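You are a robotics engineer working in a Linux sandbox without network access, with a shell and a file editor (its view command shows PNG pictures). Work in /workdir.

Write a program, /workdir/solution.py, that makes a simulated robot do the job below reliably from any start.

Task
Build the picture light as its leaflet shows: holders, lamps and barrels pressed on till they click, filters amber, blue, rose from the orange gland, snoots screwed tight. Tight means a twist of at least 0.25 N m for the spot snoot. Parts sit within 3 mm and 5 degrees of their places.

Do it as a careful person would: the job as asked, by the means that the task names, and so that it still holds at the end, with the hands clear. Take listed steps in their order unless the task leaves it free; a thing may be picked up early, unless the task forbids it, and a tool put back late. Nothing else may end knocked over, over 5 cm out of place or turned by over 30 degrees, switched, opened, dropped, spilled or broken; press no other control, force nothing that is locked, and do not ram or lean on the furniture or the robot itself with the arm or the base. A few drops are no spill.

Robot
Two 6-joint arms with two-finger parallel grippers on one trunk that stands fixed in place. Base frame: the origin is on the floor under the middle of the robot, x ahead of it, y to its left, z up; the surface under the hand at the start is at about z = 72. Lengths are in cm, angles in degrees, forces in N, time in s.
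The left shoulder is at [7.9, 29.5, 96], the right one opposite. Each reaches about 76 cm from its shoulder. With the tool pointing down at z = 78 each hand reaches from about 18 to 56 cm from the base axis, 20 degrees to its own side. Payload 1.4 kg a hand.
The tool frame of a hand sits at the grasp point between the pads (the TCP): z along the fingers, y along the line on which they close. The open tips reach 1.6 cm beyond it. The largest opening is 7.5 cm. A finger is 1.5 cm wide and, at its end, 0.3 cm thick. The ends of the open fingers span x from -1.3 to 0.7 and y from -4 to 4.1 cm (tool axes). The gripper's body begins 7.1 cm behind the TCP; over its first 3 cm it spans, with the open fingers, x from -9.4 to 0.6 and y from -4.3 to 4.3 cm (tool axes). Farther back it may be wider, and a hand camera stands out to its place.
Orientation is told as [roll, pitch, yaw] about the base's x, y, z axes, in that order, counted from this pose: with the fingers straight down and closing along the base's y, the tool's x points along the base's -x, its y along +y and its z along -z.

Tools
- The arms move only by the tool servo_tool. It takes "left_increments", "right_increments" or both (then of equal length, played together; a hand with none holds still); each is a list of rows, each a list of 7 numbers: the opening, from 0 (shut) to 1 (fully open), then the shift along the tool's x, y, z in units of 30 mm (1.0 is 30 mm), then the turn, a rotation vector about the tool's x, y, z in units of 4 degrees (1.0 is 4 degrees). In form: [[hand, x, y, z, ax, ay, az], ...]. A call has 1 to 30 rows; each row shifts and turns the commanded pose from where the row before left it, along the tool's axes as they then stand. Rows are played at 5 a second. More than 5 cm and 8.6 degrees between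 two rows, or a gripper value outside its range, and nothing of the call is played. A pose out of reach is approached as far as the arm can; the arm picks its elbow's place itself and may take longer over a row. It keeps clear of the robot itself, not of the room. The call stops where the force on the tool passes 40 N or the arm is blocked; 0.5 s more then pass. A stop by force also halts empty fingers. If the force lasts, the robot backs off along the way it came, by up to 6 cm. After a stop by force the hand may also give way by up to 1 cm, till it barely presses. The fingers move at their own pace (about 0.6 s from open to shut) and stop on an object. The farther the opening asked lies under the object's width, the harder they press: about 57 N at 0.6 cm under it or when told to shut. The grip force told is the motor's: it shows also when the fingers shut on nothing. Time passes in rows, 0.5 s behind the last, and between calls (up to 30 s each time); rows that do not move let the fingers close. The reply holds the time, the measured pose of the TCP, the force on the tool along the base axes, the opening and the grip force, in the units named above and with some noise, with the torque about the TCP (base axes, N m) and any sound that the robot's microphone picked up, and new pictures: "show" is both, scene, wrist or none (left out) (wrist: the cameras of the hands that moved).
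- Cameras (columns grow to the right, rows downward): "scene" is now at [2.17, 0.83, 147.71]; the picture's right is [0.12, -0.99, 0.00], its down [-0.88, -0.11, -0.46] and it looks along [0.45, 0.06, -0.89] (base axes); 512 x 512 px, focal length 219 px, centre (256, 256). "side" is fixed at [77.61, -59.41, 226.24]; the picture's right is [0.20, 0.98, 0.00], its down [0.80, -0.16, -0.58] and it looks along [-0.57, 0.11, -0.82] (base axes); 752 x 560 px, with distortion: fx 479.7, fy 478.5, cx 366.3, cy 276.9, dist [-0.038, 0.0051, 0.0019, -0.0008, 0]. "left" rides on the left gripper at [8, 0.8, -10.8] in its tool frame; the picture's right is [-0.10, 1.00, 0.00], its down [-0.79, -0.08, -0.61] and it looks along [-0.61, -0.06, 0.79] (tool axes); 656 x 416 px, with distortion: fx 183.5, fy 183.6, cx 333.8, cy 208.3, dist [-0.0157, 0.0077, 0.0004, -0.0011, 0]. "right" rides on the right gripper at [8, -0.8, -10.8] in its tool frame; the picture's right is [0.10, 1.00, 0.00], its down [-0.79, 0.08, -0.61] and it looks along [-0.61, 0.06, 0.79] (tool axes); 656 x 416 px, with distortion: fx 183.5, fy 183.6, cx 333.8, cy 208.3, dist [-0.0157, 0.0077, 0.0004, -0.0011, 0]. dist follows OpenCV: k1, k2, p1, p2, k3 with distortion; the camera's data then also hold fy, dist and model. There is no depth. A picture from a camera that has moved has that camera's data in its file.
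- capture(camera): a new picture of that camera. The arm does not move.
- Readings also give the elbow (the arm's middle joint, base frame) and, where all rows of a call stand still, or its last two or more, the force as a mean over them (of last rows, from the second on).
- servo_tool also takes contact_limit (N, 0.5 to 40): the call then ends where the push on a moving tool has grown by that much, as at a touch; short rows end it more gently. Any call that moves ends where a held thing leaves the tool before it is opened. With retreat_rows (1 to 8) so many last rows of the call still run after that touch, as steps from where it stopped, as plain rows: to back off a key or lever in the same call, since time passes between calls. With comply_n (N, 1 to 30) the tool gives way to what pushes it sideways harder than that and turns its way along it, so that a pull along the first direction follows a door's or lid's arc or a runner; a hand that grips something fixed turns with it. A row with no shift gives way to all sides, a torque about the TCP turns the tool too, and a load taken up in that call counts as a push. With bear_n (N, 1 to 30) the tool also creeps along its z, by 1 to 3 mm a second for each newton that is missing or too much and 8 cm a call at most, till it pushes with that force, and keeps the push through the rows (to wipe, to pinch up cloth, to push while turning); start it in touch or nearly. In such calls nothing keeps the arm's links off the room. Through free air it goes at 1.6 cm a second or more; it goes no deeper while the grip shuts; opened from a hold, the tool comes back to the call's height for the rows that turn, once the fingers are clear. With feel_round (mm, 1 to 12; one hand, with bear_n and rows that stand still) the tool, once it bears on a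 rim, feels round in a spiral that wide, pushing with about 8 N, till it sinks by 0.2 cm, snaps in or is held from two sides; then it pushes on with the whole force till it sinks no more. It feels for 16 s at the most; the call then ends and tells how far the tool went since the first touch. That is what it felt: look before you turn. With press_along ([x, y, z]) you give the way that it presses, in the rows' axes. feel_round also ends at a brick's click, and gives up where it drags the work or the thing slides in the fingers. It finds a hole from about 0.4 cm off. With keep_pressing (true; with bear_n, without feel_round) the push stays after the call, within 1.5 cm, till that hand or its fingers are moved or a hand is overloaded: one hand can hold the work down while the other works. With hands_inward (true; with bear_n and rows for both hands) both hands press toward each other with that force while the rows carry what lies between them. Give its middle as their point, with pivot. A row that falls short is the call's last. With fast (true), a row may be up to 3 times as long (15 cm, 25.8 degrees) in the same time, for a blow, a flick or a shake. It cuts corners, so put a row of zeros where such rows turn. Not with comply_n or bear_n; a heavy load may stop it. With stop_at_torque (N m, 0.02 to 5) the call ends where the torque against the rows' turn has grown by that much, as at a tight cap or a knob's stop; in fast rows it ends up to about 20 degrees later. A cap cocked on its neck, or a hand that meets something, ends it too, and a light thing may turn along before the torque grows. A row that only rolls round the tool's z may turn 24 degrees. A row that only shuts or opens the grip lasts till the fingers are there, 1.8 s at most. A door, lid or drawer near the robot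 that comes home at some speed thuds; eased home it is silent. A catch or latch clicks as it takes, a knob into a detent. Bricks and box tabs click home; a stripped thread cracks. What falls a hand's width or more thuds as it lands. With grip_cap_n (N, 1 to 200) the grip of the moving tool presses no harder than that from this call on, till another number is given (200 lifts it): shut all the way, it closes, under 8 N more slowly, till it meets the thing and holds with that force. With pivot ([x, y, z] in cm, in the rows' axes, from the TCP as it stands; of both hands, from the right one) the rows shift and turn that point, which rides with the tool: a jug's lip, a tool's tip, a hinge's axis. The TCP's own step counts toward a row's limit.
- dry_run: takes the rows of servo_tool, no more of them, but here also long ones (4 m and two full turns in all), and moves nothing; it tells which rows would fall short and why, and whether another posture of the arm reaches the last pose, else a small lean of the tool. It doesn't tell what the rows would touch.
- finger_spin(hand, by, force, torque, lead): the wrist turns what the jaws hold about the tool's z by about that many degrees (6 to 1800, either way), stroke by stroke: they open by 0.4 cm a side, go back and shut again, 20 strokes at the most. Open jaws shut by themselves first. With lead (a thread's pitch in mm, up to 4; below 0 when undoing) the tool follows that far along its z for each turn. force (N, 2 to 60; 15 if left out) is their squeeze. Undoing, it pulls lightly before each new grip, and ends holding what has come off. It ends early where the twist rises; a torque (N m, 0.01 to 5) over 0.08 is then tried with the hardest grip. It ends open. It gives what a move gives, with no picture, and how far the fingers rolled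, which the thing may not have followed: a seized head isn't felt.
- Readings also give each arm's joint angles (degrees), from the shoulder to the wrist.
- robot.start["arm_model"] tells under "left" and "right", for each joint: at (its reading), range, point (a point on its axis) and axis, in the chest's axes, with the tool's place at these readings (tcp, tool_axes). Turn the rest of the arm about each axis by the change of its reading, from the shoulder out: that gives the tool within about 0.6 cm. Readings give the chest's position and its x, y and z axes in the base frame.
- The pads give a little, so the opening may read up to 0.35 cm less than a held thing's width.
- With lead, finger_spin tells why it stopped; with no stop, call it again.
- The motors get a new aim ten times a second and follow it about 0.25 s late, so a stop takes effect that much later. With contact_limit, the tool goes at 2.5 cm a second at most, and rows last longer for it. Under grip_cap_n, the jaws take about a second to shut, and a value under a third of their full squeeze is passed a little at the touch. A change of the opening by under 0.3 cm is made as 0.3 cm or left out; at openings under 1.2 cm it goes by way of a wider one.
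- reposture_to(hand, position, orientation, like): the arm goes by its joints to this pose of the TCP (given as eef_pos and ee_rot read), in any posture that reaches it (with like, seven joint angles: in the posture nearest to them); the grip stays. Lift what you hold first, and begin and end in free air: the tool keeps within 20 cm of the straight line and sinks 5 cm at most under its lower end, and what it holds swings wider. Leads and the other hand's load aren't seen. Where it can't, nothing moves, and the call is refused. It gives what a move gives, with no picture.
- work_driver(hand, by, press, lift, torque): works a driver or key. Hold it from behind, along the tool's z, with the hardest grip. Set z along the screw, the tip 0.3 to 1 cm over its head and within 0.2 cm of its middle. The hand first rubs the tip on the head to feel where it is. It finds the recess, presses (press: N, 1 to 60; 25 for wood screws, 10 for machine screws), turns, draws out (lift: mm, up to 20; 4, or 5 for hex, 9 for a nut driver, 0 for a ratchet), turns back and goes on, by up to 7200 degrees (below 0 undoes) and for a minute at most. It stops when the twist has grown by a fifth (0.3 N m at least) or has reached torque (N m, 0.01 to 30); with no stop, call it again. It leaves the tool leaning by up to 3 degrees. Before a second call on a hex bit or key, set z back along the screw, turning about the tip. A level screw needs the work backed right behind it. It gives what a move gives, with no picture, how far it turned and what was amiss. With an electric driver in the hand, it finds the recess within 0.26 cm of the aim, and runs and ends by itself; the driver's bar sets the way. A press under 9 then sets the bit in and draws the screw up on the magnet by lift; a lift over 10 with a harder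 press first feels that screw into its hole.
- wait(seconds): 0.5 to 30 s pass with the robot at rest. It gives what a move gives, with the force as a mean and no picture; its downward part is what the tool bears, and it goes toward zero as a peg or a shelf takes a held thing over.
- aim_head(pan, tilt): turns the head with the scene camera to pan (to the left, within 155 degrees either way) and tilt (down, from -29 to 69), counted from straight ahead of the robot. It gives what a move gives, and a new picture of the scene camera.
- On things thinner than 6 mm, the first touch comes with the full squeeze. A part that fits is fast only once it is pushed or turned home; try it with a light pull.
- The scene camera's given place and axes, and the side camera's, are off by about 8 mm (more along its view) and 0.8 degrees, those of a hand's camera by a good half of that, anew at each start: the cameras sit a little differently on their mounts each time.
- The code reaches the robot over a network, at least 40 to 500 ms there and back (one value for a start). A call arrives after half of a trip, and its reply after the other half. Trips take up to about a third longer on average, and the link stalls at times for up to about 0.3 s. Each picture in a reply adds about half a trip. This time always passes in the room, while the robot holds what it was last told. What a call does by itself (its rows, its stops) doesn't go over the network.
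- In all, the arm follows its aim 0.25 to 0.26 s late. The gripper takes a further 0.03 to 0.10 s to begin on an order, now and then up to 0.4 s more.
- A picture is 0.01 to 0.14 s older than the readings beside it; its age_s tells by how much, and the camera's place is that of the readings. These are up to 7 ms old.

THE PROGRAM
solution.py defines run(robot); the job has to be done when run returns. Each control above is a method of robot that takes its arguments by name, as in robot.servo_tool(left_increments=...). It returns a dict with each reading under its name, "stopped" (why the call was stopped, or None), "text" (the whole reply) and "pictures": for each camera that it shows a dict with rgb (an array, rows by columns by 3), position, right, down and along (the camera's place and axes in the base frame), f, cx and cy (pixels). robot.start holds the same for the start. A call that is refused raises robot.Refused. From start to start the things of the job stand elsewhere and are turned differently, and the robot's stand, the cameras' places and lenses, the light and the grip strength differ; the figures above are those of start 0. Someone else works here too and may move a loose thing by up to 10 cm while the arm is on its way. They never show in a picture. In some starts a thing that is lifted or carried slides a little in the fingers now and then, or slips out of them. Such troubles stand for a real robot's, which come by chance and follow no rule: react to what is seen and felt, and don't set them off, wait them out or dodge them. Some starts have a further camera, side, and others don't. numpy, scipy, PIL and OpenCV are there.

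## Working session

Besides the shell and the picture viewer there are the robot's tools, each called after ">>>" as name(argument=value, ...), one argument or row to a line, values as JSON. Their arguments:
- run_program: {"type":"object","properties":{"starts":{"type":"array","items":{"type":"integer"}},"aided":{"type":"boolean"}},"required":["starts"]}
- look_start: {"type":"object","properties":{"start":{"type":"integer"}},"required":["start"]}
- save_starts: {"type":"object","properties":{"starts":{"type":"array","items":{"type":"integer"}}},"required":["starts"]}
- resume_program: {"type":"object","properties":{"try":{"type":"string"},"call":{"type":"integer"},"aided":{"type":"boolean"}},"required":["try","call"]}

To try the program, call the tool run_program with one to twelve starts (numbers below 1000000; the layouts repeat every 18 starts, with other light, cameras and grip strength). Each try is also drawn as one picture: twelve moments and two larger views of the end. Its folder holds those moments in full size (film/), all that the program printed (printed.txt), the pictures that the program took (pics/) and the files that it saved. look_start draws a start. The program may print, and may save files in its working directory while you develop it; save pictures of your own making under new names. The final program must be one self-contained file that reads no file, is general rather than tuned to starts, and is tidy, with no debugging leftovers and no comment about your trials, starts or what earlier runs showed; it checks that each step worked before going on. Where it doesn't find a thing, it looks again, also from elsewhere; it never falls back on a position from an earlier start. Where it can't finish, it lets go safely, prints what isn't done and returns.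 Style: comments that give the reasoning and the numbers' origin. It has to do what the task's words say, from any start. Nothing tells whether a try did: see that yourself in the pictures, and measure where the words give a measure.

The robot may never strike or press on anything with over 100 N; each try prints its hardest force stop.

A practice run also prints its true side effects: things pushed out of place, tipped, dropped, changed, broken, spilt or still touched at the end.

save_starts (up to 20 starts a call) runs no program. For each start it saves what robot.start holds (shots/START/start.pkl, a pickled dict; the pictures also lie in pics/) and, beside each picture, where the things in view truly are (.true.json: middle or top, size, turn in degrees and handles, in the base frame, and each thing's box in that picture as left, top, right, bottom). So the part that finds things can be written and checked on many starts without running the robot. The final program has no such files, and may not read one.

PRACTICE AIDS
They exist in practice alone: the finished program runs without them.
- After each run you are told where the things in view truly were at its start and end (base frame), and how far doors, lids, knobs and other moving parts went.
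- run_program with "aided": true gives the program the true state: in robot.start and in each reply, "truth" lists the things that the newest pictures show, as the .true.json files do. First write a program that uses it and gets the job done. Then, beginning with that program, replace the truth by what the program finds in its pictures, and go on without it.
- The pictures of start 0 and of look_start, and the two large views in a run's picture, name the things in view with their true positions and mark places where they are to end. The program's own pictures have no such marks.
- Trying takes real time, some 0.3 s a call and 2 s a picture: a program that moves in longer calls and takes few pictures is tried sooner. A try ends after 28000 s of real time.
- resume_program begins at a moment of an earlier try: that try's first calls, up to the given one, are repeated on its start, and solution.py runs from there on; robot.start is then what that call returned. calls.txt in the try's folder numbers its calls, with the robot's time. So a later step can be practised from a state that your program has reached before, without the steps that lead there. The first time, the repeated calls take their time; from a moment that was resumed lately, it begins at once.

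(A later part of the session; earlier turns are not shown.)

>>> resume_program(
  try="017_start0",
  call=148,
)

```text
start 0: the program ran to its end; ended at 559 s after 150 calls; force stops 0; side effects: none; picture: runs/018_start0/film.png
truly, at the start (base frame, cm): ceiling bar middle [34.9, 5.8, 74.5], turned -89.0 degrees; amber filter middle [19.8, 2.1, 73.9], turned -14.0 degrees; blue filter middle [21.2, -6.7, 73.9], turned 89.0 degrees; rose filter middle [45.9, 1.7, 73.9], turned -91.0 degrees; lamp holder middle [22.2, -23.4, 76.2], turned -104.0 degrees; spot lamp middle [47.1, 29.6, 75.0], turned 62.0 degrees; spot barrel middle [18.5, -14.5, 75.7], turned 82.0 degrees; spot snoot middle [19.5, 43.2, 75.0], turned 11.0 degrees; lamp holder middle [45.6, -9.6, 76.2], turned -64.0 degrees; spot lamp middle [25.7, 22.6, 75.0], turned 7.0 degrees; spot barrel middle [35.8, -20.1, 75.7], turned 172.0 degrees; spot snoot middle [46.1, 18.2, 75.0], turned 43.0 degrees; lamp holder middle [40.8, -38.0, 73.9], turned 178.0 degrees; spot lamp middle [21.7, 16.5, 75.0], turned 169.0 degrees; spot barrel middle [46.1, -23.7, 75.7], turned -113.0 degrees; spot snoot middle [36.0, 36.7, 75.0], turned 105.0 degrees
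truly, at the end (base frame, cm): ceiling bar middle [34.9, 5.8, 74.5], turned -89.0 degrees; amber filter middle [19.8, 2.1, 73.9], turned -14.0 degrees; blue filter middle [21.2, -6.7, 73.9], turned 89.0 degrees; rose filter middle [45.9, 1.7, 73.9], turned -91.0 degrees; lamp holder middle [35.2, -6.1, 77.7], turned -89.0 degrees; spot lamp middle [47.1, 29.6, 75.0], turned 62.0 degrees; spot barrel middle [18.5, -14.5, 75.7], turned 82.0 degrees; spot snoot middle [19.5, 43.2, 75.0], turned 11.0 degrees; lamp holder middle [45.6, -9.6, 76.2], turned -64.0 degrees; spot lamp middle [25.7, 22.6, 75.0], turned 7.0 degrees; spot barrel middle [35.8, -20.1, 75.7], turned 172.0 degrees; spot snoot middle [46.1, 18.2, 75.0], turned 43.0 degrees; lamp holder middle [40.8, -38.0, 73.9], turned 178.0 degrees; spot lamp middle [21.7, 16.5, 75.0], turned 169.0 degrees; spot barrel middle [46.1, -23.7, 75.7], turned -113.0 degrees; spot snoot middle [36.0, 36.7, 75.0], turned 105.0 degrees
```

```bash
cd /workdir; cat runs/018_start0/out.txt | cut -c1-400 | tail -70
```

```text
take err [ 0.21  0.41 -5.28 -1.32  0.63  0.9 ] width 0.0 40.2
grip [-0.01  0.05 -0.07  1.3   0.07 -0.05] 0.36082474226804123 [1.   0.96 0.73]
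CHECKPOINT lamp_held call 156
  wrist 9 [ 0.06 -0.13  0.   -0.35] [-11.52   3.22  -2.93]
  sight 0.37 [1.   0.96 0.77] [ 0.13 -0.08  0.   -0.31] [ 0.98  0.41  9.46 12.98  7.72  0.17]
  wrist 9 [ 0.02  0.09  0.   -0.45] [-11.68   3.29  -2.93]
  sight 0.39 [0.98 0.93 0.85] [ 0.03  0.09  0.   -0.52] [ 1.13  0.5   9.55 13.69  7.1   0.38]
  wrist 9 [ 0.11 -0.03  0.   -0.31] [-11.7    3.33  -2.93]
dropped t 352.0 stopped None F [ 0.1  -0.78  1.74] T [ 0.02 -0.01 -0.01] w 0.0 rel [-1.06 -1.06  1.55  7.19 15.95 -1.42]
  wrist 7 [-0.03  0.    0.    0.08] [-11.74   3.01  -3.08]
  sight 0.37 [1.   0.94 0.84] [-0.06  0.19  0.   -0.06] [ 1.23  0.61  9.49 12.19  6.99 -0.08]
  wrist 9 [-0.01 -0.1   0.   -0.12] [-11.63   3.38  -3.08]
  sight 0.37 [1.   0.98 0.82] [-0.19 -0.14  0.   -0.23] [ 0.91  0.73  9.6  13.16  8.5   0.08]
  wrist 3 [0.   0.01 0.   0.07] [-11.75   3.25  -3.08]
dropped t 400.5 stopped None F [-0.21 -0.53  1.86] T [0.09 0.01 0.01] w 0.0 rel [-0.95 -0.94  1.68  6.23 16.28 -1.69]
  wrist 7 [-0.08 -0.09  0.    0.1 ] [-11.76   3.3   -3.2 ]
  sight 0.35 [0.98 0.98 0.8 ] [-0.08 -0.09  0.    0.2 ] [ 0.94  0.63  9.56 12.8   7.6  -0.34]
  wrist 9 [-0.05  0.18  0.    0.36] [-11.66   3.49  -3.2 ]
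  sight 0.54 [1.   0.94 0.85] [0.07 0.31 0.   0.1 ] [ 1.31  0.45  9.96 10.16  5.96 -0.25]
  wrist 7 [ 0.02 -0.01  0.   -0.2 ] [-11.69   3.43  -3.2 ]
dropped t 454.5 stopped None F [ 0.19 -0.62  1.52] T [ 0.07 -0.01 -0.02] w 0.0 rel [-1.06 -1.06  1.64  3.67 15.4  -1.37]
  wrist 8 [-0.07 -0.1   0.   -0.04] [-11.59   3.52  -3.16]
  sight 0.36 [0.98 0.98 0.78] [-0.01 -0.11  0.    0.13] [ 0.93  0.54  9.75 12.23  7.49 -0.28]
  wrist 6 [0.05 0.   0.   0.35] [-11.63   3.4   -3.16]
  sight 0.6 [1.   0.96 0.75] [0.25 0.08 0.   0.28] [ 1.1   0.26  9.86 11.14  6.52 -0.43]
  wrist 4 [-0.01  0.03  0.   -0.14] [-11.77   3.49  -3.16]
dropped t 498.4 stopped None F [-0.15 -0.3   1.11] T [0.06 0.02 0.01] w 0.0 rel [-0.96 -1.03  1.77  4.98 15.5  -1.55]
  wrist 6 [-0.11 -0.08  0.    0.21] [-11.52   3.13  -3.13]
  sight 0.58 [1.   0.96 0.77] [ 0.06 -0.09  0.   -0.08] [ 0.96  0.47  9.66 12.45  7.55 -0.06]
  wrist 9 [ 0.01  0.02  0.   -0.07] [-11.42   3.38  -3.13]
  sight 0.57 [1.   0.94 0.79] [ 0.18  0.05  0.   -0.06] [ 1.09  0.34  9.75 11.01  6.35 -0.09]
  wrist 9 [ 0.13 -0.2   0.   -0.24] [-11.68   3.27  -3.13]
dropped t 558.5 stopped None F [-0.17 -0.52  1.61] T [ 0.03  0.01 -0.03] w 0.0 rel [-1.14 -1.06  1.78  4.83 15.37 -1.26]
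```

```bash
cd /workdir; ls; ls dev dev/src; wc -l dev/src/*.py dev/*.py
```

```text
dev
pics
runs
shots
solution.py
start0
dev:
ba.pkl
ba.py
base0.py
base1.py
base2.py
cloud.npy
edges_all.pkl
fake0.py
fitarm.py
free_all.pkl
geo1.pkl
geo1.py
kin.py
lagfit.py
lay.py
lay2.py
lib.py
m.png
m2.png
main_survey.py
mk.sh
mont.py
ortho.py
scenes0.png
scenes1.png
sfm.py
shapes_fit.py
src
stiff.py
t1.py
t10.py
t11.py
t12.py
t13.py
t14.py
t15.py
t16.py
t17.py
t18.py
t19.py
t2.py
t3.py
t4.py
t5.py
t6.py
t7.py
t8.py
t9.py
tagm.py
tracks.pkl
xbase.py
xpick.py
xstart.py

dev/src:
00_head.py
10_kin.py
20_solids.py
25_shapes.py
27_hand.py
30_view.py
32_fit.py
40_arm.py
45_motion.py
48_travel.py
50_calib.py
     7 dev/src/00_head.py
   133 dev/src/10_kin.py
   129 dev/src/20_solids.py
    28 dev/src/25_shapes.py
    34 dev/src/27_hand.py
   147 dev/src/30_view.py
    37 dev/src/32_fit.py
    62 dev/src/40_arm.py
   105 dev/src/45_motion.py
    74 dev/src/48_travel.py
   135 dev/src/50_calib.py
    37 dev/ba.py
    30 dev/base0.py
    57 dev/base1.py
    23 dev/base2.py
    31 dev/fake0.py
    37 dev/fitarm.py
    43 dev/geo1.py
    54 dev/kin.py
    15 dev/lagfit.py
    13 dev/lay.py
    14 dev/lay2.py
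    49 dev/lib.py
    21 dev/main_survey.py
    15 dev/mont.py
    25 dev/ortho.py
    40 dev/sfm.py
    39 dev/shapes_fit.py
    17 dev/stiff.py
     8 dev/t1.py
    19 dev/t10.py
    16 dev/t11.py
    14 dev/t12.py
     8 dev/t13.py
    11 dev/t14.py
    49 dev/t15.py
    13 dev/t16.py
    52 dev/t17.py
     3 dev/t18.py
     7 dev/t19.py
     6 dev/t2.py
     3 dev/t3.py
    22 dev/t4.py
     9 dev/t5.py
    44 dev/t6.py
     5 dev/t7.py
    10 dev/t8.py
     8 dev/t9.py
    17 dev/tagm.py
    25 dev/xbase.py
    16 dev/xpick.py
   133 dev/xstart.py
  1949 total
```

```bash
cd /workdir/dev/src; cat 00_head.py 10_kin.py 20_solids.py 25_shapes.py 27_hand.py
```

```text
"""Build the three-spot picture light with two soft arms and their hand cameras."""
import cv2
import numpy as np
from scipy.optimize import least_squares
from scipy.spatial import ConvexHull
from scipy.spatial.transform import Rotation


# ---------------------------------------------------------------------------
# Poses and arm kinematics (cm and degrees; a pose is a 4 x 4 matrix)
# ---------------------------------------------------------------------------

X, Y, Z = np.eye(3)
FINGERS_DOWN = np.diag([-1.0, 1.0, -1.0])


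def turn(axis, degrees):
    """Rotation matrix (or a stack of them) about the axis numbered 0, 1 or 2."""
    angle = np.radians(degrees)
    i, j = (axis + 1) % 3, (axis + 2) % 3
    matrix = np.zeros(np.shape(angle) + (3, 3))
    matrix[..., axis, axis] = 1
    matrix[..., i, i] = matrix[..., j, j] = np.cos(angle)
    matrix[..., j, i] = np.sin(angle)
    matrix[..., i, j] = -np.sin(angle)
    return matrix


def from_vector(degrees):
    return Rotation.from_rotvec(np.radians(degrees)).as_matrix()


def to_vector(matrix):
    return np.degrees(Rotation.from_matrix(matrix).as_rotvec())


def pose(place=(0, 0, 0), rotation=np.eye(3)):
    place, rotation = np.asarray(place, float), np.asarray(rotation, float)
    result = np.zeros(np.broadcast_shapes(place.shape[:-1], rotation.shape[:-2]) + (4, 4))
    result[..., :3, :3], result[..., :3, 3], result[..., 3, 3] = rotation, place, 1
    return result


def inverse(frame):
    back = np.swapaxes(frame[..., :3, :3], -1, -2)
    return pose(-(back @ frame[..., :3, 3:])[..., 0], back)


def apply(frame, points):
    return points @ np.swapaxes(frame[..., :3, :3], -1, -2) + frame[..., None, :3, 3]


def shifted(frame, shift):
    return pose(shift) @ frame


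def nudged(frame, step):
    """The frame moved by step[:3] and turned about its own origin by step[3:]."""
    return pose(frame[:3, 3] + step[:3], from_vector(step[3:]) @ frame[:3, :3])


def between(first, last, share):
    rotation = from_vector(share * to_vector(last[:3, :3] @ first[:3, :3].T))
    return pose(first[:3, 3] + share * (last[:3, 3] - first[:3, 3]), rotation @ first[:3, :3])


def unit(vectors):
    return vectors / np.maximum(np.linalg.norm(vectors, axis=-1, keepdims=True), 1e-9)


def wrapped(angle, period=360.0):
    return (angle + period / 2) % period - period / 2


def heading(vector):
    return np.degrees(np.arctan2(vector[..., 1], vector[..., 0]))


def angle_between(first, second):
    return np.degrees(np.arccos(np.clip(np.sum(unit(first) * unit(second), -1), -1, 1)))


# The links, read from robot.start["arm_model"] with the upper arm upright and the
# fingers down. Joints are counted alike on both arms: swing, shoulder, elbow, wrist
# pitch, wrist tilt, roll; the three pitch joints as the robot reads them.
LINKS = np.array([[0, 0, 0], [2, 0, 0], [0, 0, 26.4], [24.5, 0, 6], [0, 0, -7.4], [0, 0, 0]])
JOINT_AXES = (2, 1, 1, 1, 0, 2)
JOINT_ZERO = np.array([0, 0, 90, 90, 0, 0])
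TOOL_IN_WRIST = np.array([-4.4, 0, -16.63])
# The joints' ranges less 5 degrees for the errors of the readings. The elbow stays 22
# degrees short of straight, where the robot's own solver begins to cut poses short.
JOINT_LOW = np.array([-100, -30, 36, -83, -70, -112])
JOINT_HIGH = np.array([100, 110, 168, 83, 70, 112])


def joint_frames(base, joints):
    """The frames of the six joints and of the tool; joints may be a stack."""
    frame, frames = base, []
    for k, (link, axis) in enumerate(zip(LINKS, JOINT_AXES)):
        frame = frame @ pose(link, turn(axis, joints[..., k] - JOINT_ZERO[k]))
        frames.append(frame)
    return frames + [frame @ pose(TOOL_IN_WRIST, FINGERS_DOWN)]


def forward(base, joints):
    return joint_frames(base, np.asarray(joints, float))[-1]


def backward(base, tool):
    """Closed-form inverse kinematics, elbow up; out of reach, the elbow comes out straight."""
    tool = inverse(base) @ tool
    wrist_axes = tool[..., :3, :3] @ FINGERS_DOWN
    wrist = tool[..., :3, 3] - wrist_axes @ TOOL_IN_WRIST
    swing = heading(wrist)
    local = turn(2, -swing) @ wrist_axes
    pitch = np.arctan2(local[..., 0, 2], local[..., 2, 2])
    tilt = -np.arcsin(np.clip(local[..., 1, 2], -1, 1))
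    roll = np.arctan2(local[..., 1, 0], local[..., 1, 1])
    out = np.hypot(wrist[..., 0], wrist[..., 1]) - LINKS[1, 0] - LINKS[4, 2] * np.sin(pitch)
    up = wrist[..., 2] - LINKS[4, 2] * np.cos(pitch)
    upper, fore = LINKS[2, 2], np.linalg.norm(LINKS[3])
    bend = np.arccos(np.clip((out**2 + up**2 - upper**2 - fore**2) / (2 * upper * fore), -1, 1))
    shoulder = np.arctan2(out, up) - np.arctan2(fore * np.sin(bend), upper + fore * np.cos(bend))
    elbow = bend + np.arctan2(LINKS[3, 2], LINKS[3, 0])
    rest = np.degrees([shoulder, elbow, np.pi + pitch - shoulder - elbow, tilt, roll])
    return np.stack([swing, *rest], -1)


def joint_room(joints):
    """Degrees left to the nearest end of a joint's range (negative: out of reach)."""
    return np.minimum(joints - JOINT_LOW, JOINT_HIGH - joints).min(-1)


def jacobian(base, joints, point):
    """Shift of a point on the hand (cm) and turn of the hand (degrees) per joint degree."""
    frames = joint_frames(base, joints)
    axes = np.array([frame[:3, axis] for frame, axis in zip(frames, JOINT_AXES)])
    levers = point - np.array([frame[:3, 3] for frame in frames[:6]])
    return np.vstack([np.radians(np.cross(axes, levers)).T, axes.T])


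# ---------------------------------------------------------------------------
# Solid models: they say what a camera should see and what a hand would hit
# ---------------------------------------------------------------------------

(UNKNOWN, HAND, WOOD, RACK, TABLE, BLACK, WHITE, GREY, METAL, HOLE, LED, GLAND,
 AMBER, BLUE, ROSE, LENS) = range(16)


class Solid:
    """A convex solid round the given corners, less any convex holes."""

    def __init__(self, corners, side, top=None, holes=()):
        self.corners, self.holes = np.asarray(corners, float), list(holes)
        hull = ConvexHull(self.corners)
        _, first, face = np.unique(hull.equations.round(5) + 0.0, axis=0,
                                   return_index=True, return_inverse=True)
        self.normals, self.offsets = hull.equations[first, :3], hull.equations[first, 3]
        self.paints = np.where(self.normals[:, 2] > 0.999, side if top is None else top, side)
        self.side = side
        ends, faces = [], []
        for i, neighbours in enumerate(hull.neighbors):
            for j in neighbours[(neighbours > i) & (face[neighbours] != face[i])]:
                ends.append(np.intersect1d(hull.simplices[i], hull.simplices[j]))
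                faces.append((face[i], face[j]))
        self.edge_ends, self.edge_faces = self.corners[np.array(ends)], np.array(faces)
        low, high = self.corners.min(0), self.corners.max(0)
        self.rims = [np.clip(hole.edge_ends[np.all(beyond, 1)], low, high) for hole in self.holes
                     for beyond in (hole.edge_ends[:, :, 2] > high[2], hole.edge_ends[:, :, 2] < low[2])]
        self.middle = (low + high) / 2
        self.radius = np.linalg.norm(self.corners - self.middle, axis=1).max()

    def crossing(self, eye, rays):
        """Where rays from the eye enter and leave the solid, and the face they enter by."""
        slope = rays @ self.normals.T
        reach = -(self.normals @ eye + self.offsets) / np.where(np.abs(slope) < 1e-9, 1e-9, slope)
        entering = np.where(slope < -1e-9, reach, -np.inf)
        return entering.max(1), np.where(slope >= -1e-9, reach, np.inf).min(1), entering.argmax(1)

    def hit(self, eye, rays):
        near, far, face = self.crossing(eye, rays)
        paint = self.paints[face]
        for hole in self.holes:
            start, end, _ = hole.crossing(eye, rays)
            inside = (start <= near) & (near < end)
            near, paint = np.where(inside, end, near), np.where(inside, hole.side, paint)
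        return np.where((near < far) & (near > 0), near, np.inf), paint

    def distance(self, points):
        """A lower bound of the distance from the solid (negative inside)."""
        return (points @ self.normals.T + self.offsets).max(-1)

    def edges(self, eye):
        """The ends of the edges that may show from the eye."""
        facing = (self.normals @ eye + self.offsets > 0)[self.edge_faces]
        paints = self.paints[self.edge_faces]
        shown = (facing[:, 0] != facing[:, 1]) | (facing[:, 0] & (paints[:, 0] != paints[:, 1]))
        flat = np.abs(self.edge_ends[:, 0, 2] - self.edge_ends[:, 1, 2]) < 1e-6
        return np.concatenate([self.edge_ends[shown | (facing.any(1) & flat)], *self.rims])


def block(length, width, low, high, side, top=None, holes=(), at=(0, 0)):
    corners = [(at[0] + x * length / 2, at[1] + y * width / 2, z)
               for x in (-1, 1) for y in (-1, 1) for z in (low, high)]
    return Solid(corners, side, top, holes)


def drum(rings, side, top=None, holes=(), sides=24):
    """A solid of revolution through rings of (diameter, height)."""
    angles = np.arange(sides) * 2 * np.pi / sides
    # The polygon's sides and corners lie equally far inside and outside the circle.
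    scale = 1 / (1 + np.cos(np.pi / sides))
    corners = [(diameter * scale * np.cos(a), diameter * scale * np.sin(a), z)
               for diameter, z in rings for a in angles]
    return Solid(corners, side, top, holes)


def cylinder(diameter, low, high, side, top=None, holes=()):
    return drum([(diameter, low), (diameter, high)], side, top, holes)


class Thing:
    """A kind of thing at a pose; a part's origin is the middle of its underside."""

    def __init__(self, kind, frame, solids=None):
        self.kind, self.frame = kind, frame
        self.solids = SHAPES[kind] if solids is None else solids
        self.corners = np.concatenate([solid.corners for solid in self.solids])

    def at(self, frame):
        return Thing(self.kind, frame, self.solids)

    def distance(self, points):
        local = (points - self.frame[:3, 3]) @ self.frame[:3, :3]
        return np.min([solid.distance(local) for solid in self.solids], 0)


def clearance(points, things, radii=0.0, enough=3.0):
    """The room that each set of points (or balls) has from the things, up to `enough`."""
    flat, radii = points.reshape(-1, 3), np.broadcast_to(radii, points.shape[:-1]).ravel()
    room = np.full(len(flat), enough)
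    for thing in things:
        corners = apply(thing.frame, thing.corners)
        outside = np.maximum(corners.min(0) - flat, flat - corners.max(0)).max(1)
        near = np.flatnonzero(outside - radii < room)
        if len(near):
            distance = np.maximum(thing.distance(flat[near]), outside[near])
            room[near] = np.minimum(room[near], distance - radii[near])
    return room.reshape(points.shape[:-1]).min(-1)


def cast(eye, rays, things):
    """Distance, paint and number of the thing that each unit ray meets first."""
    depth = np.full(len(rays), np.inf)
    paint, owner = np.full(len(rays), UNKNOWN), np.full(len(rays), -1)
    for number, thing in enumerate(things):
        axes = thing.frame[:3, :3]
        own_eye, own_rays = (eye - thing.frame[:3, 3]) @ axes, rays @ axes
        for solid in thing.solids:
            towards = solid.middle - own_eye
            aimed = np.flatnonzero(towards @ towards - np.maximum(own_rays @ towards, 0)**2
                                   < solid.radius**2)
            if len(aimed):
                near, colour = solid.hit(own_eye, own_rays[aimed])
                closer = near < depth[aimed]
                chosen = aimed[closer]
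                depth[chosen], paint[chosen], owner[chosen] = near[closer], colour[closer], number
    return depth, paint, owner



# All sizes were measured by fitting these models to close pictures of the parts.
TABLE_TOP, BOARD_TOP, BAR_HEIGHT, PITCH = 72.0, 73.2, 2.6, 11.0


def rack(x, width, slot_length, slot_width):
    slots = [block(slot_length, slot_width, 0.05, 2, HOLE, at=(x, y - 0.38)) for y in (-9.42, 0, 9.42)]
    return block(width, 25.8, 0, 1.12, RACK, holes=slots, at=(x, -0.38))


def filter_shape(colour):
    return [cylinder(4.0, 0, 0.6, colour), cylinder(4.7, 0.6, 1.4, colour)]


SHAPES = {
    "board": [block(79.7, 31.75, -1.2, 0, WOOD), rack(34.5, 6.0, 4.15, 1.78), rack(-25.97, 3.92, 1.76, 1.13)],
    "bar": [block(33, 6.8, 0, BAR_HEIGHT, GREY, WHITE,
                  [block(4.08, 1.69, 1.4, 3, HOLE, at=(x, 0)) for x in (-PITCH, 0, PITCH)])],
    "holder": [block(4.0, 1.5, 0, 1.2, BLACK), block(5.2, 2.5, 1.2, 2.5, BLACK), cylinder(1.4, 2.5, 4, METAL),
               cylinder(5, 4, 5, BLACK), cylinder(4.05, 5, 5.95, WHITE, holes=[block(1.72, 1.0, 5, 7, HOLE)])],
    "lamp": [block(1.58, 1.0, 0.4, 1.0, WHITE), drum([(2.2, 1), (3.15, 2.2), (3.45, 3.2), (3.45, 3.49)], METAL),
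             cylinder(3.05, 3.2, 3.5, WHITE), cylinder(0.85, 3.2, 3.51, LED)],
    "barrel": [cylinder(5, 0, 4.95, WHITE, holes=[cylinder(4.25, -1, 6, HOLE)])],
    "amber": filter_shape(AMBER), "blue": filter_shape(BLUE), "rose": filter_shape(ROSE),
    "snoot": [drum([(5.73, 0), (5.73, 2), (4.7, 2.4)], BLACK,
                   holes=[cylinder(4.1, -1, 5, BLACK), cylinder(5.2, -1, 1.8, BLACK)]),
              cylinder(4.7, 2.4, 3.6, BLACK, holes=[cylinder(4.1, -1, 5, BLACK)])]}

FINGER = np.array([(0.7, 0, 1.6), (-0.9, 0, 1.6), (0.7, 0.35, 1.6), (-0.9, 0.35, 1.6),
                   (0.7, 0, -7), (0.7, 2.4, -6), (-8, 0, -7), (-8, 2.4, -7)])
HAND_BODY = [block(10, 9.6, -10.1, -7.1, HAND, at=(-4.4, 0)), block(6.4, 6.4, -20, -10, HAND, at=(-4.4, 0)),
             block(3, 3.6, -13.4, -9.8, HAND, at=(8.6, 0)), block(9, 2, -13.6, -11.6, HAND, at=(3, 0))]


def hand_solids(width):
    return [Solid((FINGER + [0, width / 2, 0]) * [1, side, 1], HAND) for side in (-1, 1)] + HAND_BODY


def outline(solids, spacing):
    """Points along the edges of the solids."""
    points = [np.linspace(first, last, int(np.linalg.norm(last - first) / spacing) + 2)
              for solid in solids for first, last in solid.edge_ends]
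    points = np.concatenate(points)
    return points[np.sort(np.unique(np.round(points / (0.25 * spacing)), axis=0, return_index=True)[1])]


FINGER_POINTS = outline([Solid(FINGER, HAND)], 1.5)
BODY_POINTS = outline(HAND_BODY, 3.0)


def hand_points(width):
    finger = FINGER_POINTS + [0, width / 2, 0]
    return np.concatenate([finger, finger * [1, -1, 1], BODY_POINTS])


# The upper arm, forearm and wrist, each in the frame of the joint that it follows.
LIMBS = {1: [block(8, 9, -4, 30, HAND)],
         2: [block(31, 8, -3, 10, HAND, at=(12.5, 0))],
         3: [block(8, 9, -11, 4, HAND)],
         4: [block(9, 7, -6, 4, HAND)]}
LIMB_BALLS = {2: np.array([[16, 0, 6], [20, 0, 6]]), 3: np.array([[0, 0, 0], [0, 0, -4]]), 4: np.zeros((1, 3))}
```

```bash
cd /workdir/dev/src; cat 30_view.py 32_fit.py 40_arm.py 45_motion.py
```

```text
# ---------------------------------------------------------------------------
# Pictures, and fitting a model's edges to them
# ---------------------------------------------------------------------------

# Usual colours of the paints. Only the direction of the change from one to another is
# used, so the light does not matter. Paints that mirror or vary are left out.
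COLOURS = np.full((16, 3), np.nan)
for _paint, _colour in {
        HAND: (45, 45, 48), WOOD: (165, 135, 88), RACK: (130, 82, 50), TABLE: (95, 103, 112),
        BLACK: (35, 35, 37), WHITE: (215, 215, 213), GREY: (160, 156, 150), HOLE: (85, 80, 72),
        LED: (200, 180, 80), GLAND: (190, 70, 25), AMBER: (225, 130, 35), BLUE: (40, 100, 190),
        ROSE: (230, 100, 160)}.items():
    COLOURS[_paint] = _colour


class View:
    """One picture of a hand camera, with the readings that tell where it was taken."""

    def __init__(self, arm, picture, state):
        self.arm, self.state, self.rgb = arm, state, picture["rgb"]
        self.focal = np.array([picture["f"], picture.get("fy", picture["f"])])
        self.centre = np.array([picture["cx"], picture["cy"]]) - 0.4  # told from the first pixel's corner
        self.lens = np.array(picture.get("dist", np.zeros(5)), float)
        self.size = np.array(self.rgb.shape[1::-1])
        self.place()

    def place(self, camera=None):
        self.camera = self.arm.true_pose(self.state) @ self.arm.mount if camera is None else camera
        self.tool = self.camera @ inverse(self.arm.mount)
        self.hand = Thing("hand", self.tool, hand_solids(self.state.width))

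    @property
    def eye(self):
        return self.camera[:3, 3]

    def bent(self, flat):
        k1, k2, p1, p2, k3 = self.lens
        x, y = flat[..., 0], flat[..., 1]
        r2 = np.minimum(x * x + y * y, 6.0)  # the picture's corners are at 4.7
        radial = 1 + r2 * (k1 + r2 * (k2 + r2 * k3))
        return np.stack([x * radial + 2 * p1 * x * y + p2 * (r2 + 2 * x * x),
                         y * radial + p1 * (r2 + 2 * y * y) + 2 * p2 * x * y], -1)

    def pixels(self, points, camera=None):
        camera = self.camera if camera is None else camera
        local = (points - camera[:3, 3]) @ camera[:3, :3]
        return self.bent(local[..., :2] / np.maximum(local[..., 2:], 1e-3)) * self.focal + self.centre

    def rays(self, pixels):
        wanted = (pixels - self.centre) / self.focal
        flat = wanted.copy()
        for _ in range(5):
            flat += 0.9 * (wanted - self.bent(flat))
        return unit(np.concatenate([flat, np.ones(flat.shape[:-1] + (1,))], -1)) @ self.camera[:3, :3].T

    def inside(self, pixels, border=0):
        return np.all((pixels >= border) & (pixels <= self.size - 1 - border), -1)

    def sample(self, pixels):
        spots = pixels.reshape(len(pixels), -1, 2).astype(np.float32)
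        values = cv2.remap(self.rgb.astype(np.float32), spots, None, cv2.INTER_CUBIC,
                           borderMode=cv2.BORDER_REPLICATE)
        return values.reshape(pixels.shape[:-1] + (3,))


class Edges:
    """The model edges of a thing that show in a view, and where the picture has them."""

    def __init__(self, view, thing, others, reach, spacing=3.0):
        self.view = view
        self.points, self.normals, self.change = self.expected(view, thing, others, spacing)
        self.shown = len(self.points)
        self.targets = np.zeros((0, 2))
        if self.shown:
            self.search(view.pixels(apply(thing.frame, self.points)), reach)

    @staticmethod
    def expected(view, thing, others, spacing):
        own_eye = (view.eye - thing.frame[:3, 3]) @ thing.frame[:3, :3]
        ends = np.concatenate([solid.edges(own_eye) for solid in thing.solids])
        along = ends[:, 1] - ends[:, 0]
        distance = np.linalg.norm(ends.mean(1) - own_eye, axis=1)
        counts = np.linalg.norm(along, axis=1) / distance * view.focal[0] / spacing
        counts = np.clip(np.round(counts), 1, 60).astype(int)
        edge = np.repeat(np.arange(len(ends)), counts)
        share = (np.arange(len(edge)) - np.repeat(np.cumsum(counts) - counts, counts) + 0.5) / counts[edge]
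        points = ends[edge, 0] + share[:, None] * along[edge]
        placed = apply(thing.frame, points)
        pixels = view.pixels(placed)
        tangent = view.pixels(apply(thing.frame, points + 0.02 * unit(along[edge]))) - pixels
        keep = view.inside(pixels, 4)
        points, placed, pixels = points[keep], placed[keep], pixels[keep]
        normals = unit(tangent[keep][:, ::-1] * [1, -1])
        # An edge counts if it is the nearest thing on its ray, with one paint on either
        # side of it for some pixels, so that no neighbouring edge draws it aside.
        steps = np.array([-1.8, -0.3, 0.3, 1.8])
        rays = view.rays((pixels + steps[:, None, None] * normals).reshape(-1, 2))
        depth, paint, owner = (a.reshape(4, -1) for a in cast(view.eye, rays, [thing, view.hand, *others]))
        nearest = np.minimum(depth[1], depth[2])
        keep = ((np.abs(nearest - np.linalg.norm(placed - view.eye, axis=1)) < 0.015 * nearest + 0.1)
                & (paint[1] != paint[2]) & (paint[0] == paint[1]) & (paint[2] == paint[3])
                & ~(paint == HAND).any(0) & (owner[1:3] == 0).any(0))
        return points[keep], normals[keep], (COLOURS[paint[2]] - COLOURS[paint[1]])[keep]

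    def search(self, pixels, reach):
        steps = np.arange(-reach - 1, reach + 1.1, 0.5)
        across = steps[:, None, None] * self.normals[:, None, None]
        sideways = np.array([-1, 0, 1])[:, None] * (self.normals[:, ::-1] * [1, -1])[:, None, None]
        profile = self.view.sample(pixels[:, None, None] + across + sideways).mean(2)
        slope = profile[:, 2:] - profile[:, :-2]
        known = np.isfinite(self.change[:, :1])
        strength = np.where(known, np.sum(slope * unit(np.nan_to_num(self.change))[:, None], -1),
                            np.linalg.norm(slope, axis=-1))
        left, middle, right = strength[:, :-2], strength[:, 1:-1], strength[:, 2:]
        peaks = np.where((middle >= left) & (middle > right), middle, 0)
        best = np.argmax(peaks * np.exp(-0.5 * (steps[2:-2] / reach)**2), 1)
        left, middle, right, peak = (a[np.arange(len(best)), best] for a in (left, middle, right, peaks))
        offset = steps[2:-2][best] + 0.25 * (right - left) / np.maximum(2 * middle - left - right, 1e-6)
        found = peak > 9  # grey levels a pixel; the grain stays under this
        self.points, self.normals = self.points[found], self.normals[found]
        self.targets = pixels[found] + offset[found, None] * self.normals

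    def misses(self, frame, camera=None):
        """How many pixels the edges of the thing at this pose lie off those found."""
        return np.sum((self.view.pixels(apply(frame, self.points), camera) - self.targets) * self.normals, -1)


def robust_step(misses, start, spread, scale, prior=None):
    """Improve the numbers in `start` so that misses(numbers), in pixels, gets small.

    Misses over `scale` count less and less. The numbers are drawn to `prior` (else to
    where they begin) within `spread`. Returns the numbers and their covariance.
    """
    numbers = np.array(start, float)
    prior = numbers.copy() if prior is None else prior
    now = misses(numbers)
    slopes = np.stack([misses(numbers + step) - now for step in 1e-3 * np.eye(len(numbers))], 1) / 1e-3
    step = np.zeros(len(numbers))
    for _ in range(6):
        # An edge point is good to 0.3 px, but neighbours err together: count it as 1 px.
        weights = 1 / (1 + ((now + slopes @ step) / scale)**2)**2
        weights *= min(1.0, 1.0 / scale)**2
        covariance = np.linalg.inv((slopes.T * weights) @ slopes + np.diag(1 / spread**2))
        step = -covariance @ ((slopes.T * weights) @ now + (numbers - prior) / spread**2)
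    return numbers + step, covariance



def fit_thing(views, thing, others, spread, reaches):
    """Move the thing, within the spread (cm and degrees, own axes), onto its edges in the views.

    Returns the share of its edges that fit, and the covariance of its pose.
    """
    centre = pose((thing.corners.min(0) + thing.corners.max(0)) / 2)
    first, step = thing.frame @ centre, np.zeros(6)

    def frame(numbers):
        return first @ nudged(pose(), numbers) @ inverse(centre)

    for reach in reaches:
        edges = [Edges(view, thing, others, reach, 2) for view in views]

        def misses(numbers):
            return np.concatenate([own.misses(frame(numbers)) for own in edges])

        step, covariance = robust_step(misses, step, np.array(spread), max(reach / 2.5, 0.7), np.zeros(6))
        thing.frame = frame(step)
    return np.sum(np.abs(misses(step)) < 1) / max(sum(own.shown for own in edges), 1), covariance


def fit_camera(view, things, others, reaches=(4, 3, 2, 1.5), spread=(0.2, 0.2, 0.2, 0.25, 0.25, 0.25)):
    """Correct the view's camera by the edges of things that are known. Returns their shares that fit."""
    first, step = view.camera, np.zeros(6)
    for reach in reaches:
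        edges = [Edges(view, thing, [o for o in [*things, *others] if o is not thing], reach, 4) for thing in things]

        def by_thing(numbers):
            return [own.misses(thing.frame, nudged(first, numbers)) for own, thing in zip(edges, things)]

        step, _ = robust_step(lambda numbers: np.concatenate(by_thing(numbers)), step, np.array(spread),
                              max(reach / 2.5, 0.7), np.zeros(6))
        view.place(nudged(first, step))
    return np.array([np.sum(np.abs(misses) < 1) / max(own.shown, 1) for misses, own in zip(by_thing(step), edges)])

# ---------------------------------------------------------------------------
# The arms: what the readings truly mean
# ---------------------------------------------------------------------------

# The true joints differ from the read ones by an offset, found anew at each start, and by
# two small terms that belong to the build (fitted to camera poses): a sag under the weight
# that a joint carries, in degrees per N m, and a share of the joint's lag behind its aim.
SAG = np.array([0, 0.05, -0.08, 0.5, 1.4, 0])
PLAY = np.array([-0.35, -0.08, -0.05, -0.08, -0.15, -0.1])
LINK_WEIGHTS = np.array([14.7, 9.8, 4.4, 3.9, 7.8])  # N


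def sag(base, joints):
    frames = joint_frames(base, joints)
    at = [frame[:3, 3] for frame in frames]
    middles = np.array([(at[1] + at[2]) / 2, (at[2] + at[3]) / 2, at[3], at[4], at[5] + 6.5 * frames[6][:3, 2]])
    torques = [np.cross(middles[max(k - 1, 0):] - at[k], -Z).T @ LINK_WEIGHTS[max(k - 1, 0):]
               @ frames[k][:3, axis] / 100 for k, axis in enumerate(JOINT_AXES)]
    return SAG * torques


def read_pose(reply, side):
    rotation = Rotation.from_euler("xyz", reply[side + "_ee_rot"], degrees=True).as_matrix()
    return pose(reply[side + "_eef_pos"], rotation @ FINGERS_DOWN)


class State:
    """An arm's readings at one moment."""

    def __init__(self, side, base, reply, aim):
        self.read = read_pose(reply, side)
        self.joints = backward(base, self.read)
        self.lag = np.zeros(6) if aim is None else backward(base, aim) - self.joints
        self.bend = sag(base, self.joints) + PLAY * np.clip(self.lag, -1, 1)
        self.width, self.grip = reply[side + "_width"], reply[side + "_grip_force"]
        self.force = np.array(reply.get(side + "_mean force", reply[side + "_contact_force"]))
        self.torque = np.array(reply[side + "_torque"])


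class ArmModel:
    """One arm's geometry with its errors: joint offsets, the camera's mounting, the stand."""

    # Usual size and spread of the errors (cm and degrees), fitted to pictures of the bar.
    USUAL = np.array([0] * 12 + [0, 0, -0.5, 0, -0.7, 0])
    SPREAD = np.array([1.5, 0.5, 1, 2, 2, 2.2] + [0.4] * 3 + [0.3] * 3 + [0.2, 0.25, 0.3, 0.25, 0.25, 0.01])

    def __init__(self, side, start):
        self.side = side
        swing_axis, shoulder = start["arm_model"][side]["point"][:2]
        self.given_base = pose(np.round(start["chest position"], 1) + [*swing_axis[:2], shoulder[2]])
        picture = start["pictures"][side]
        axes = Rotation.from_matrix(np.stack([picture[k] for k in ("right", "down", "along")], 1))
        self.given_mount = inverse(read_pose(start, side)) @ pose(picture["position"], axes.as_matrix())
        self.adopt(self.USUAL)

    def adopt(self, errors):
        self.errors = errors
        self.mount, self.base = nudged(self.given_mount, errors[6:12]), nudged(self.given_base, errors[12:])

    def true_pose(self, state):
        return forward(self.base, state.joints + state.bend + self.errors[:6])

# How far a joint that has slid comes to rest short of its aim (degrees, measured).
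FRICTION = np.array([0.33, 1.15, 1.0, 0.75, 0.55, 0.7])


class Arm(ArmModel):
    """An arm that is told true poses: it allows for the readings' errors and for friction."""

    def __init__(self, robot, side):
        super().__init__(side, robot.start)
        self.robot, self.aim, self.opening, self.other = robot, None, 1.0, None
        self.outward = 1 if side == "left" else -1
        self.read(robot.start)

    def read(self, reply):
        self.reply, self.state = reply, State(self.side, self.given_base, reply, self.aim)

    @property
    def joints(self):
        return self.state.joints + self.state.bend + self.errors[:6]

    @property
    def tool(self):
        return forward(self.base, self.joints)

    def call(self, control, **arguments):
        reply = getattr(self.robot, control)(**arguments)
        self.read(reply)
        self.other.read(reply)
        return reply

    def forget_aim(self):
        """After a stop or a push the commanded pose is unknown: set it to the read one."""
        self.aim = self.state.read
        self.call("reposture_to", hand=self.side, position=self.reply[self.side + "_eef_pos"],
                  orientation=self.reply[self.side + "_ee_rot"])

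    def aims_along(self, path, stride):
        """The commanded poses that lead the true joints through the path's corners."""
        corners = [self.joints, *path]
        steps = [corners[0]]
        for first, last in zip(corners, corners[1:]):
            tools = forward(self.base, np.linspace(first, last, 9))
            length = np.linalg.norm(np.diff(tools[:, :3, 3], axis=0), axis=1).max()
            angle = np.linalg.norm(to_vector(tools[1:, :3, :3] @ inverse(tools[:-1])[:, :3, :3]), axis=1).max()
            count = int(np.ceil(8 * max(length / stride, angle / (2 * stride), 1e-3)))
            steps.extend(np.linspace(first, last, count + 1)[1:])
        steps = np.array(steps)
        aims, ahead, resting = [], np.zeros(6), steps[0]
        for step in steps[1:]:
            # A joint that is to move is aimed ahead by its friction; the others rest.
            moving = np.abs(step - resting) > 0.1
            ahead = np.where(moving, FRICTION * np.sign(step - resting), ahead)
            resting = np.where(moving, step, resting)
            bend = sag(self.base, step) + PLAY * np.clip(ahead, -1, 1)
            aims.append(forward(self.given_base, step - self.errors[:6] - bend + ahead))
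        return aims

    def rows_to(self, aims):
        """The rows through these commanded poses, in steps of at most 4.8 cm and 8.4 degrees."""
        rows = []
        for aim in aims:
            first = self.aim
            step = inverse(first) @ aim
            count = int(max(np.linalg.norm(step[:3, 3]) / 4.8, np.linalg.norm(to_vector(step[:3, :3])) / 8.4)) + 1
            for share in np.arange(1, count + 1) / count:
                before, self.aim = self.aim, between(first, aim, share)
                step = inverse(before) @ self.aim
                rows.append([self.opening, *step[:3, 3] / 3, *to_vector(step[:3, :3]) / 4])
        return rows

    def still(self, count=1):
        return [[self.opening, 0, 0, 0, 0, 0, 0]] * count

    def play(self, rows, look=False, **options):
        """Play rows, 30 a call. Returns the last reply; the first stop ends the rows."""
        for first in range(0, len(rows), 30):
            shown = "wrist" if look and first + 30 >= len(rows) else "none"
            batch = {self.side + "_increments": np.array(rows[first:first + 30], float).tolist()}
            reply = self.call("servo_tool", show=shown, **batch, **options)
            if reply["stopped"]:
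                # A stop makes the read pose the commanded one, on both arms.
                self.aim, self.other.aim = self.state.read, self.other.state.read
                break
        return reply

    def follow(self, path, stride=4.0, rest=3, **options):
        """Go through these true joint angles, then rest some rows till the arm has settled."""
        return self.play(self.rows_to(self.aims_along(path, stride)) + self.still(rest), **options)

    def line_to(self, goal):
        """The joints along a straight line from the tool to the goal."""
        count = int(np.linalg.norm(goal[:3, 3] - self.tool[:3, 3]) / 2) + 1
        return [backward(self.base, between(self.tool, goal, k / count)) for k in range(1, count + 1)]

    def view(self, reply=None):
        if reply is None or self.side not in reply["pictures"]:
            reply = self.robot.capture(camera=self.side)
        return View(self, reply["pictures"][self.side], self.state)


def leaning(arm, place, lean, yaw):
    """The tool at a place, turned by yaw and leaning away from the arm's base."""
    out = turn(2, heading(place - arm.base[:3, 3]))
    return pose(place, out @ turn(1, -lean) @ out.T @ turn(2, yaw) @ FINGERS_DOWN)
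```

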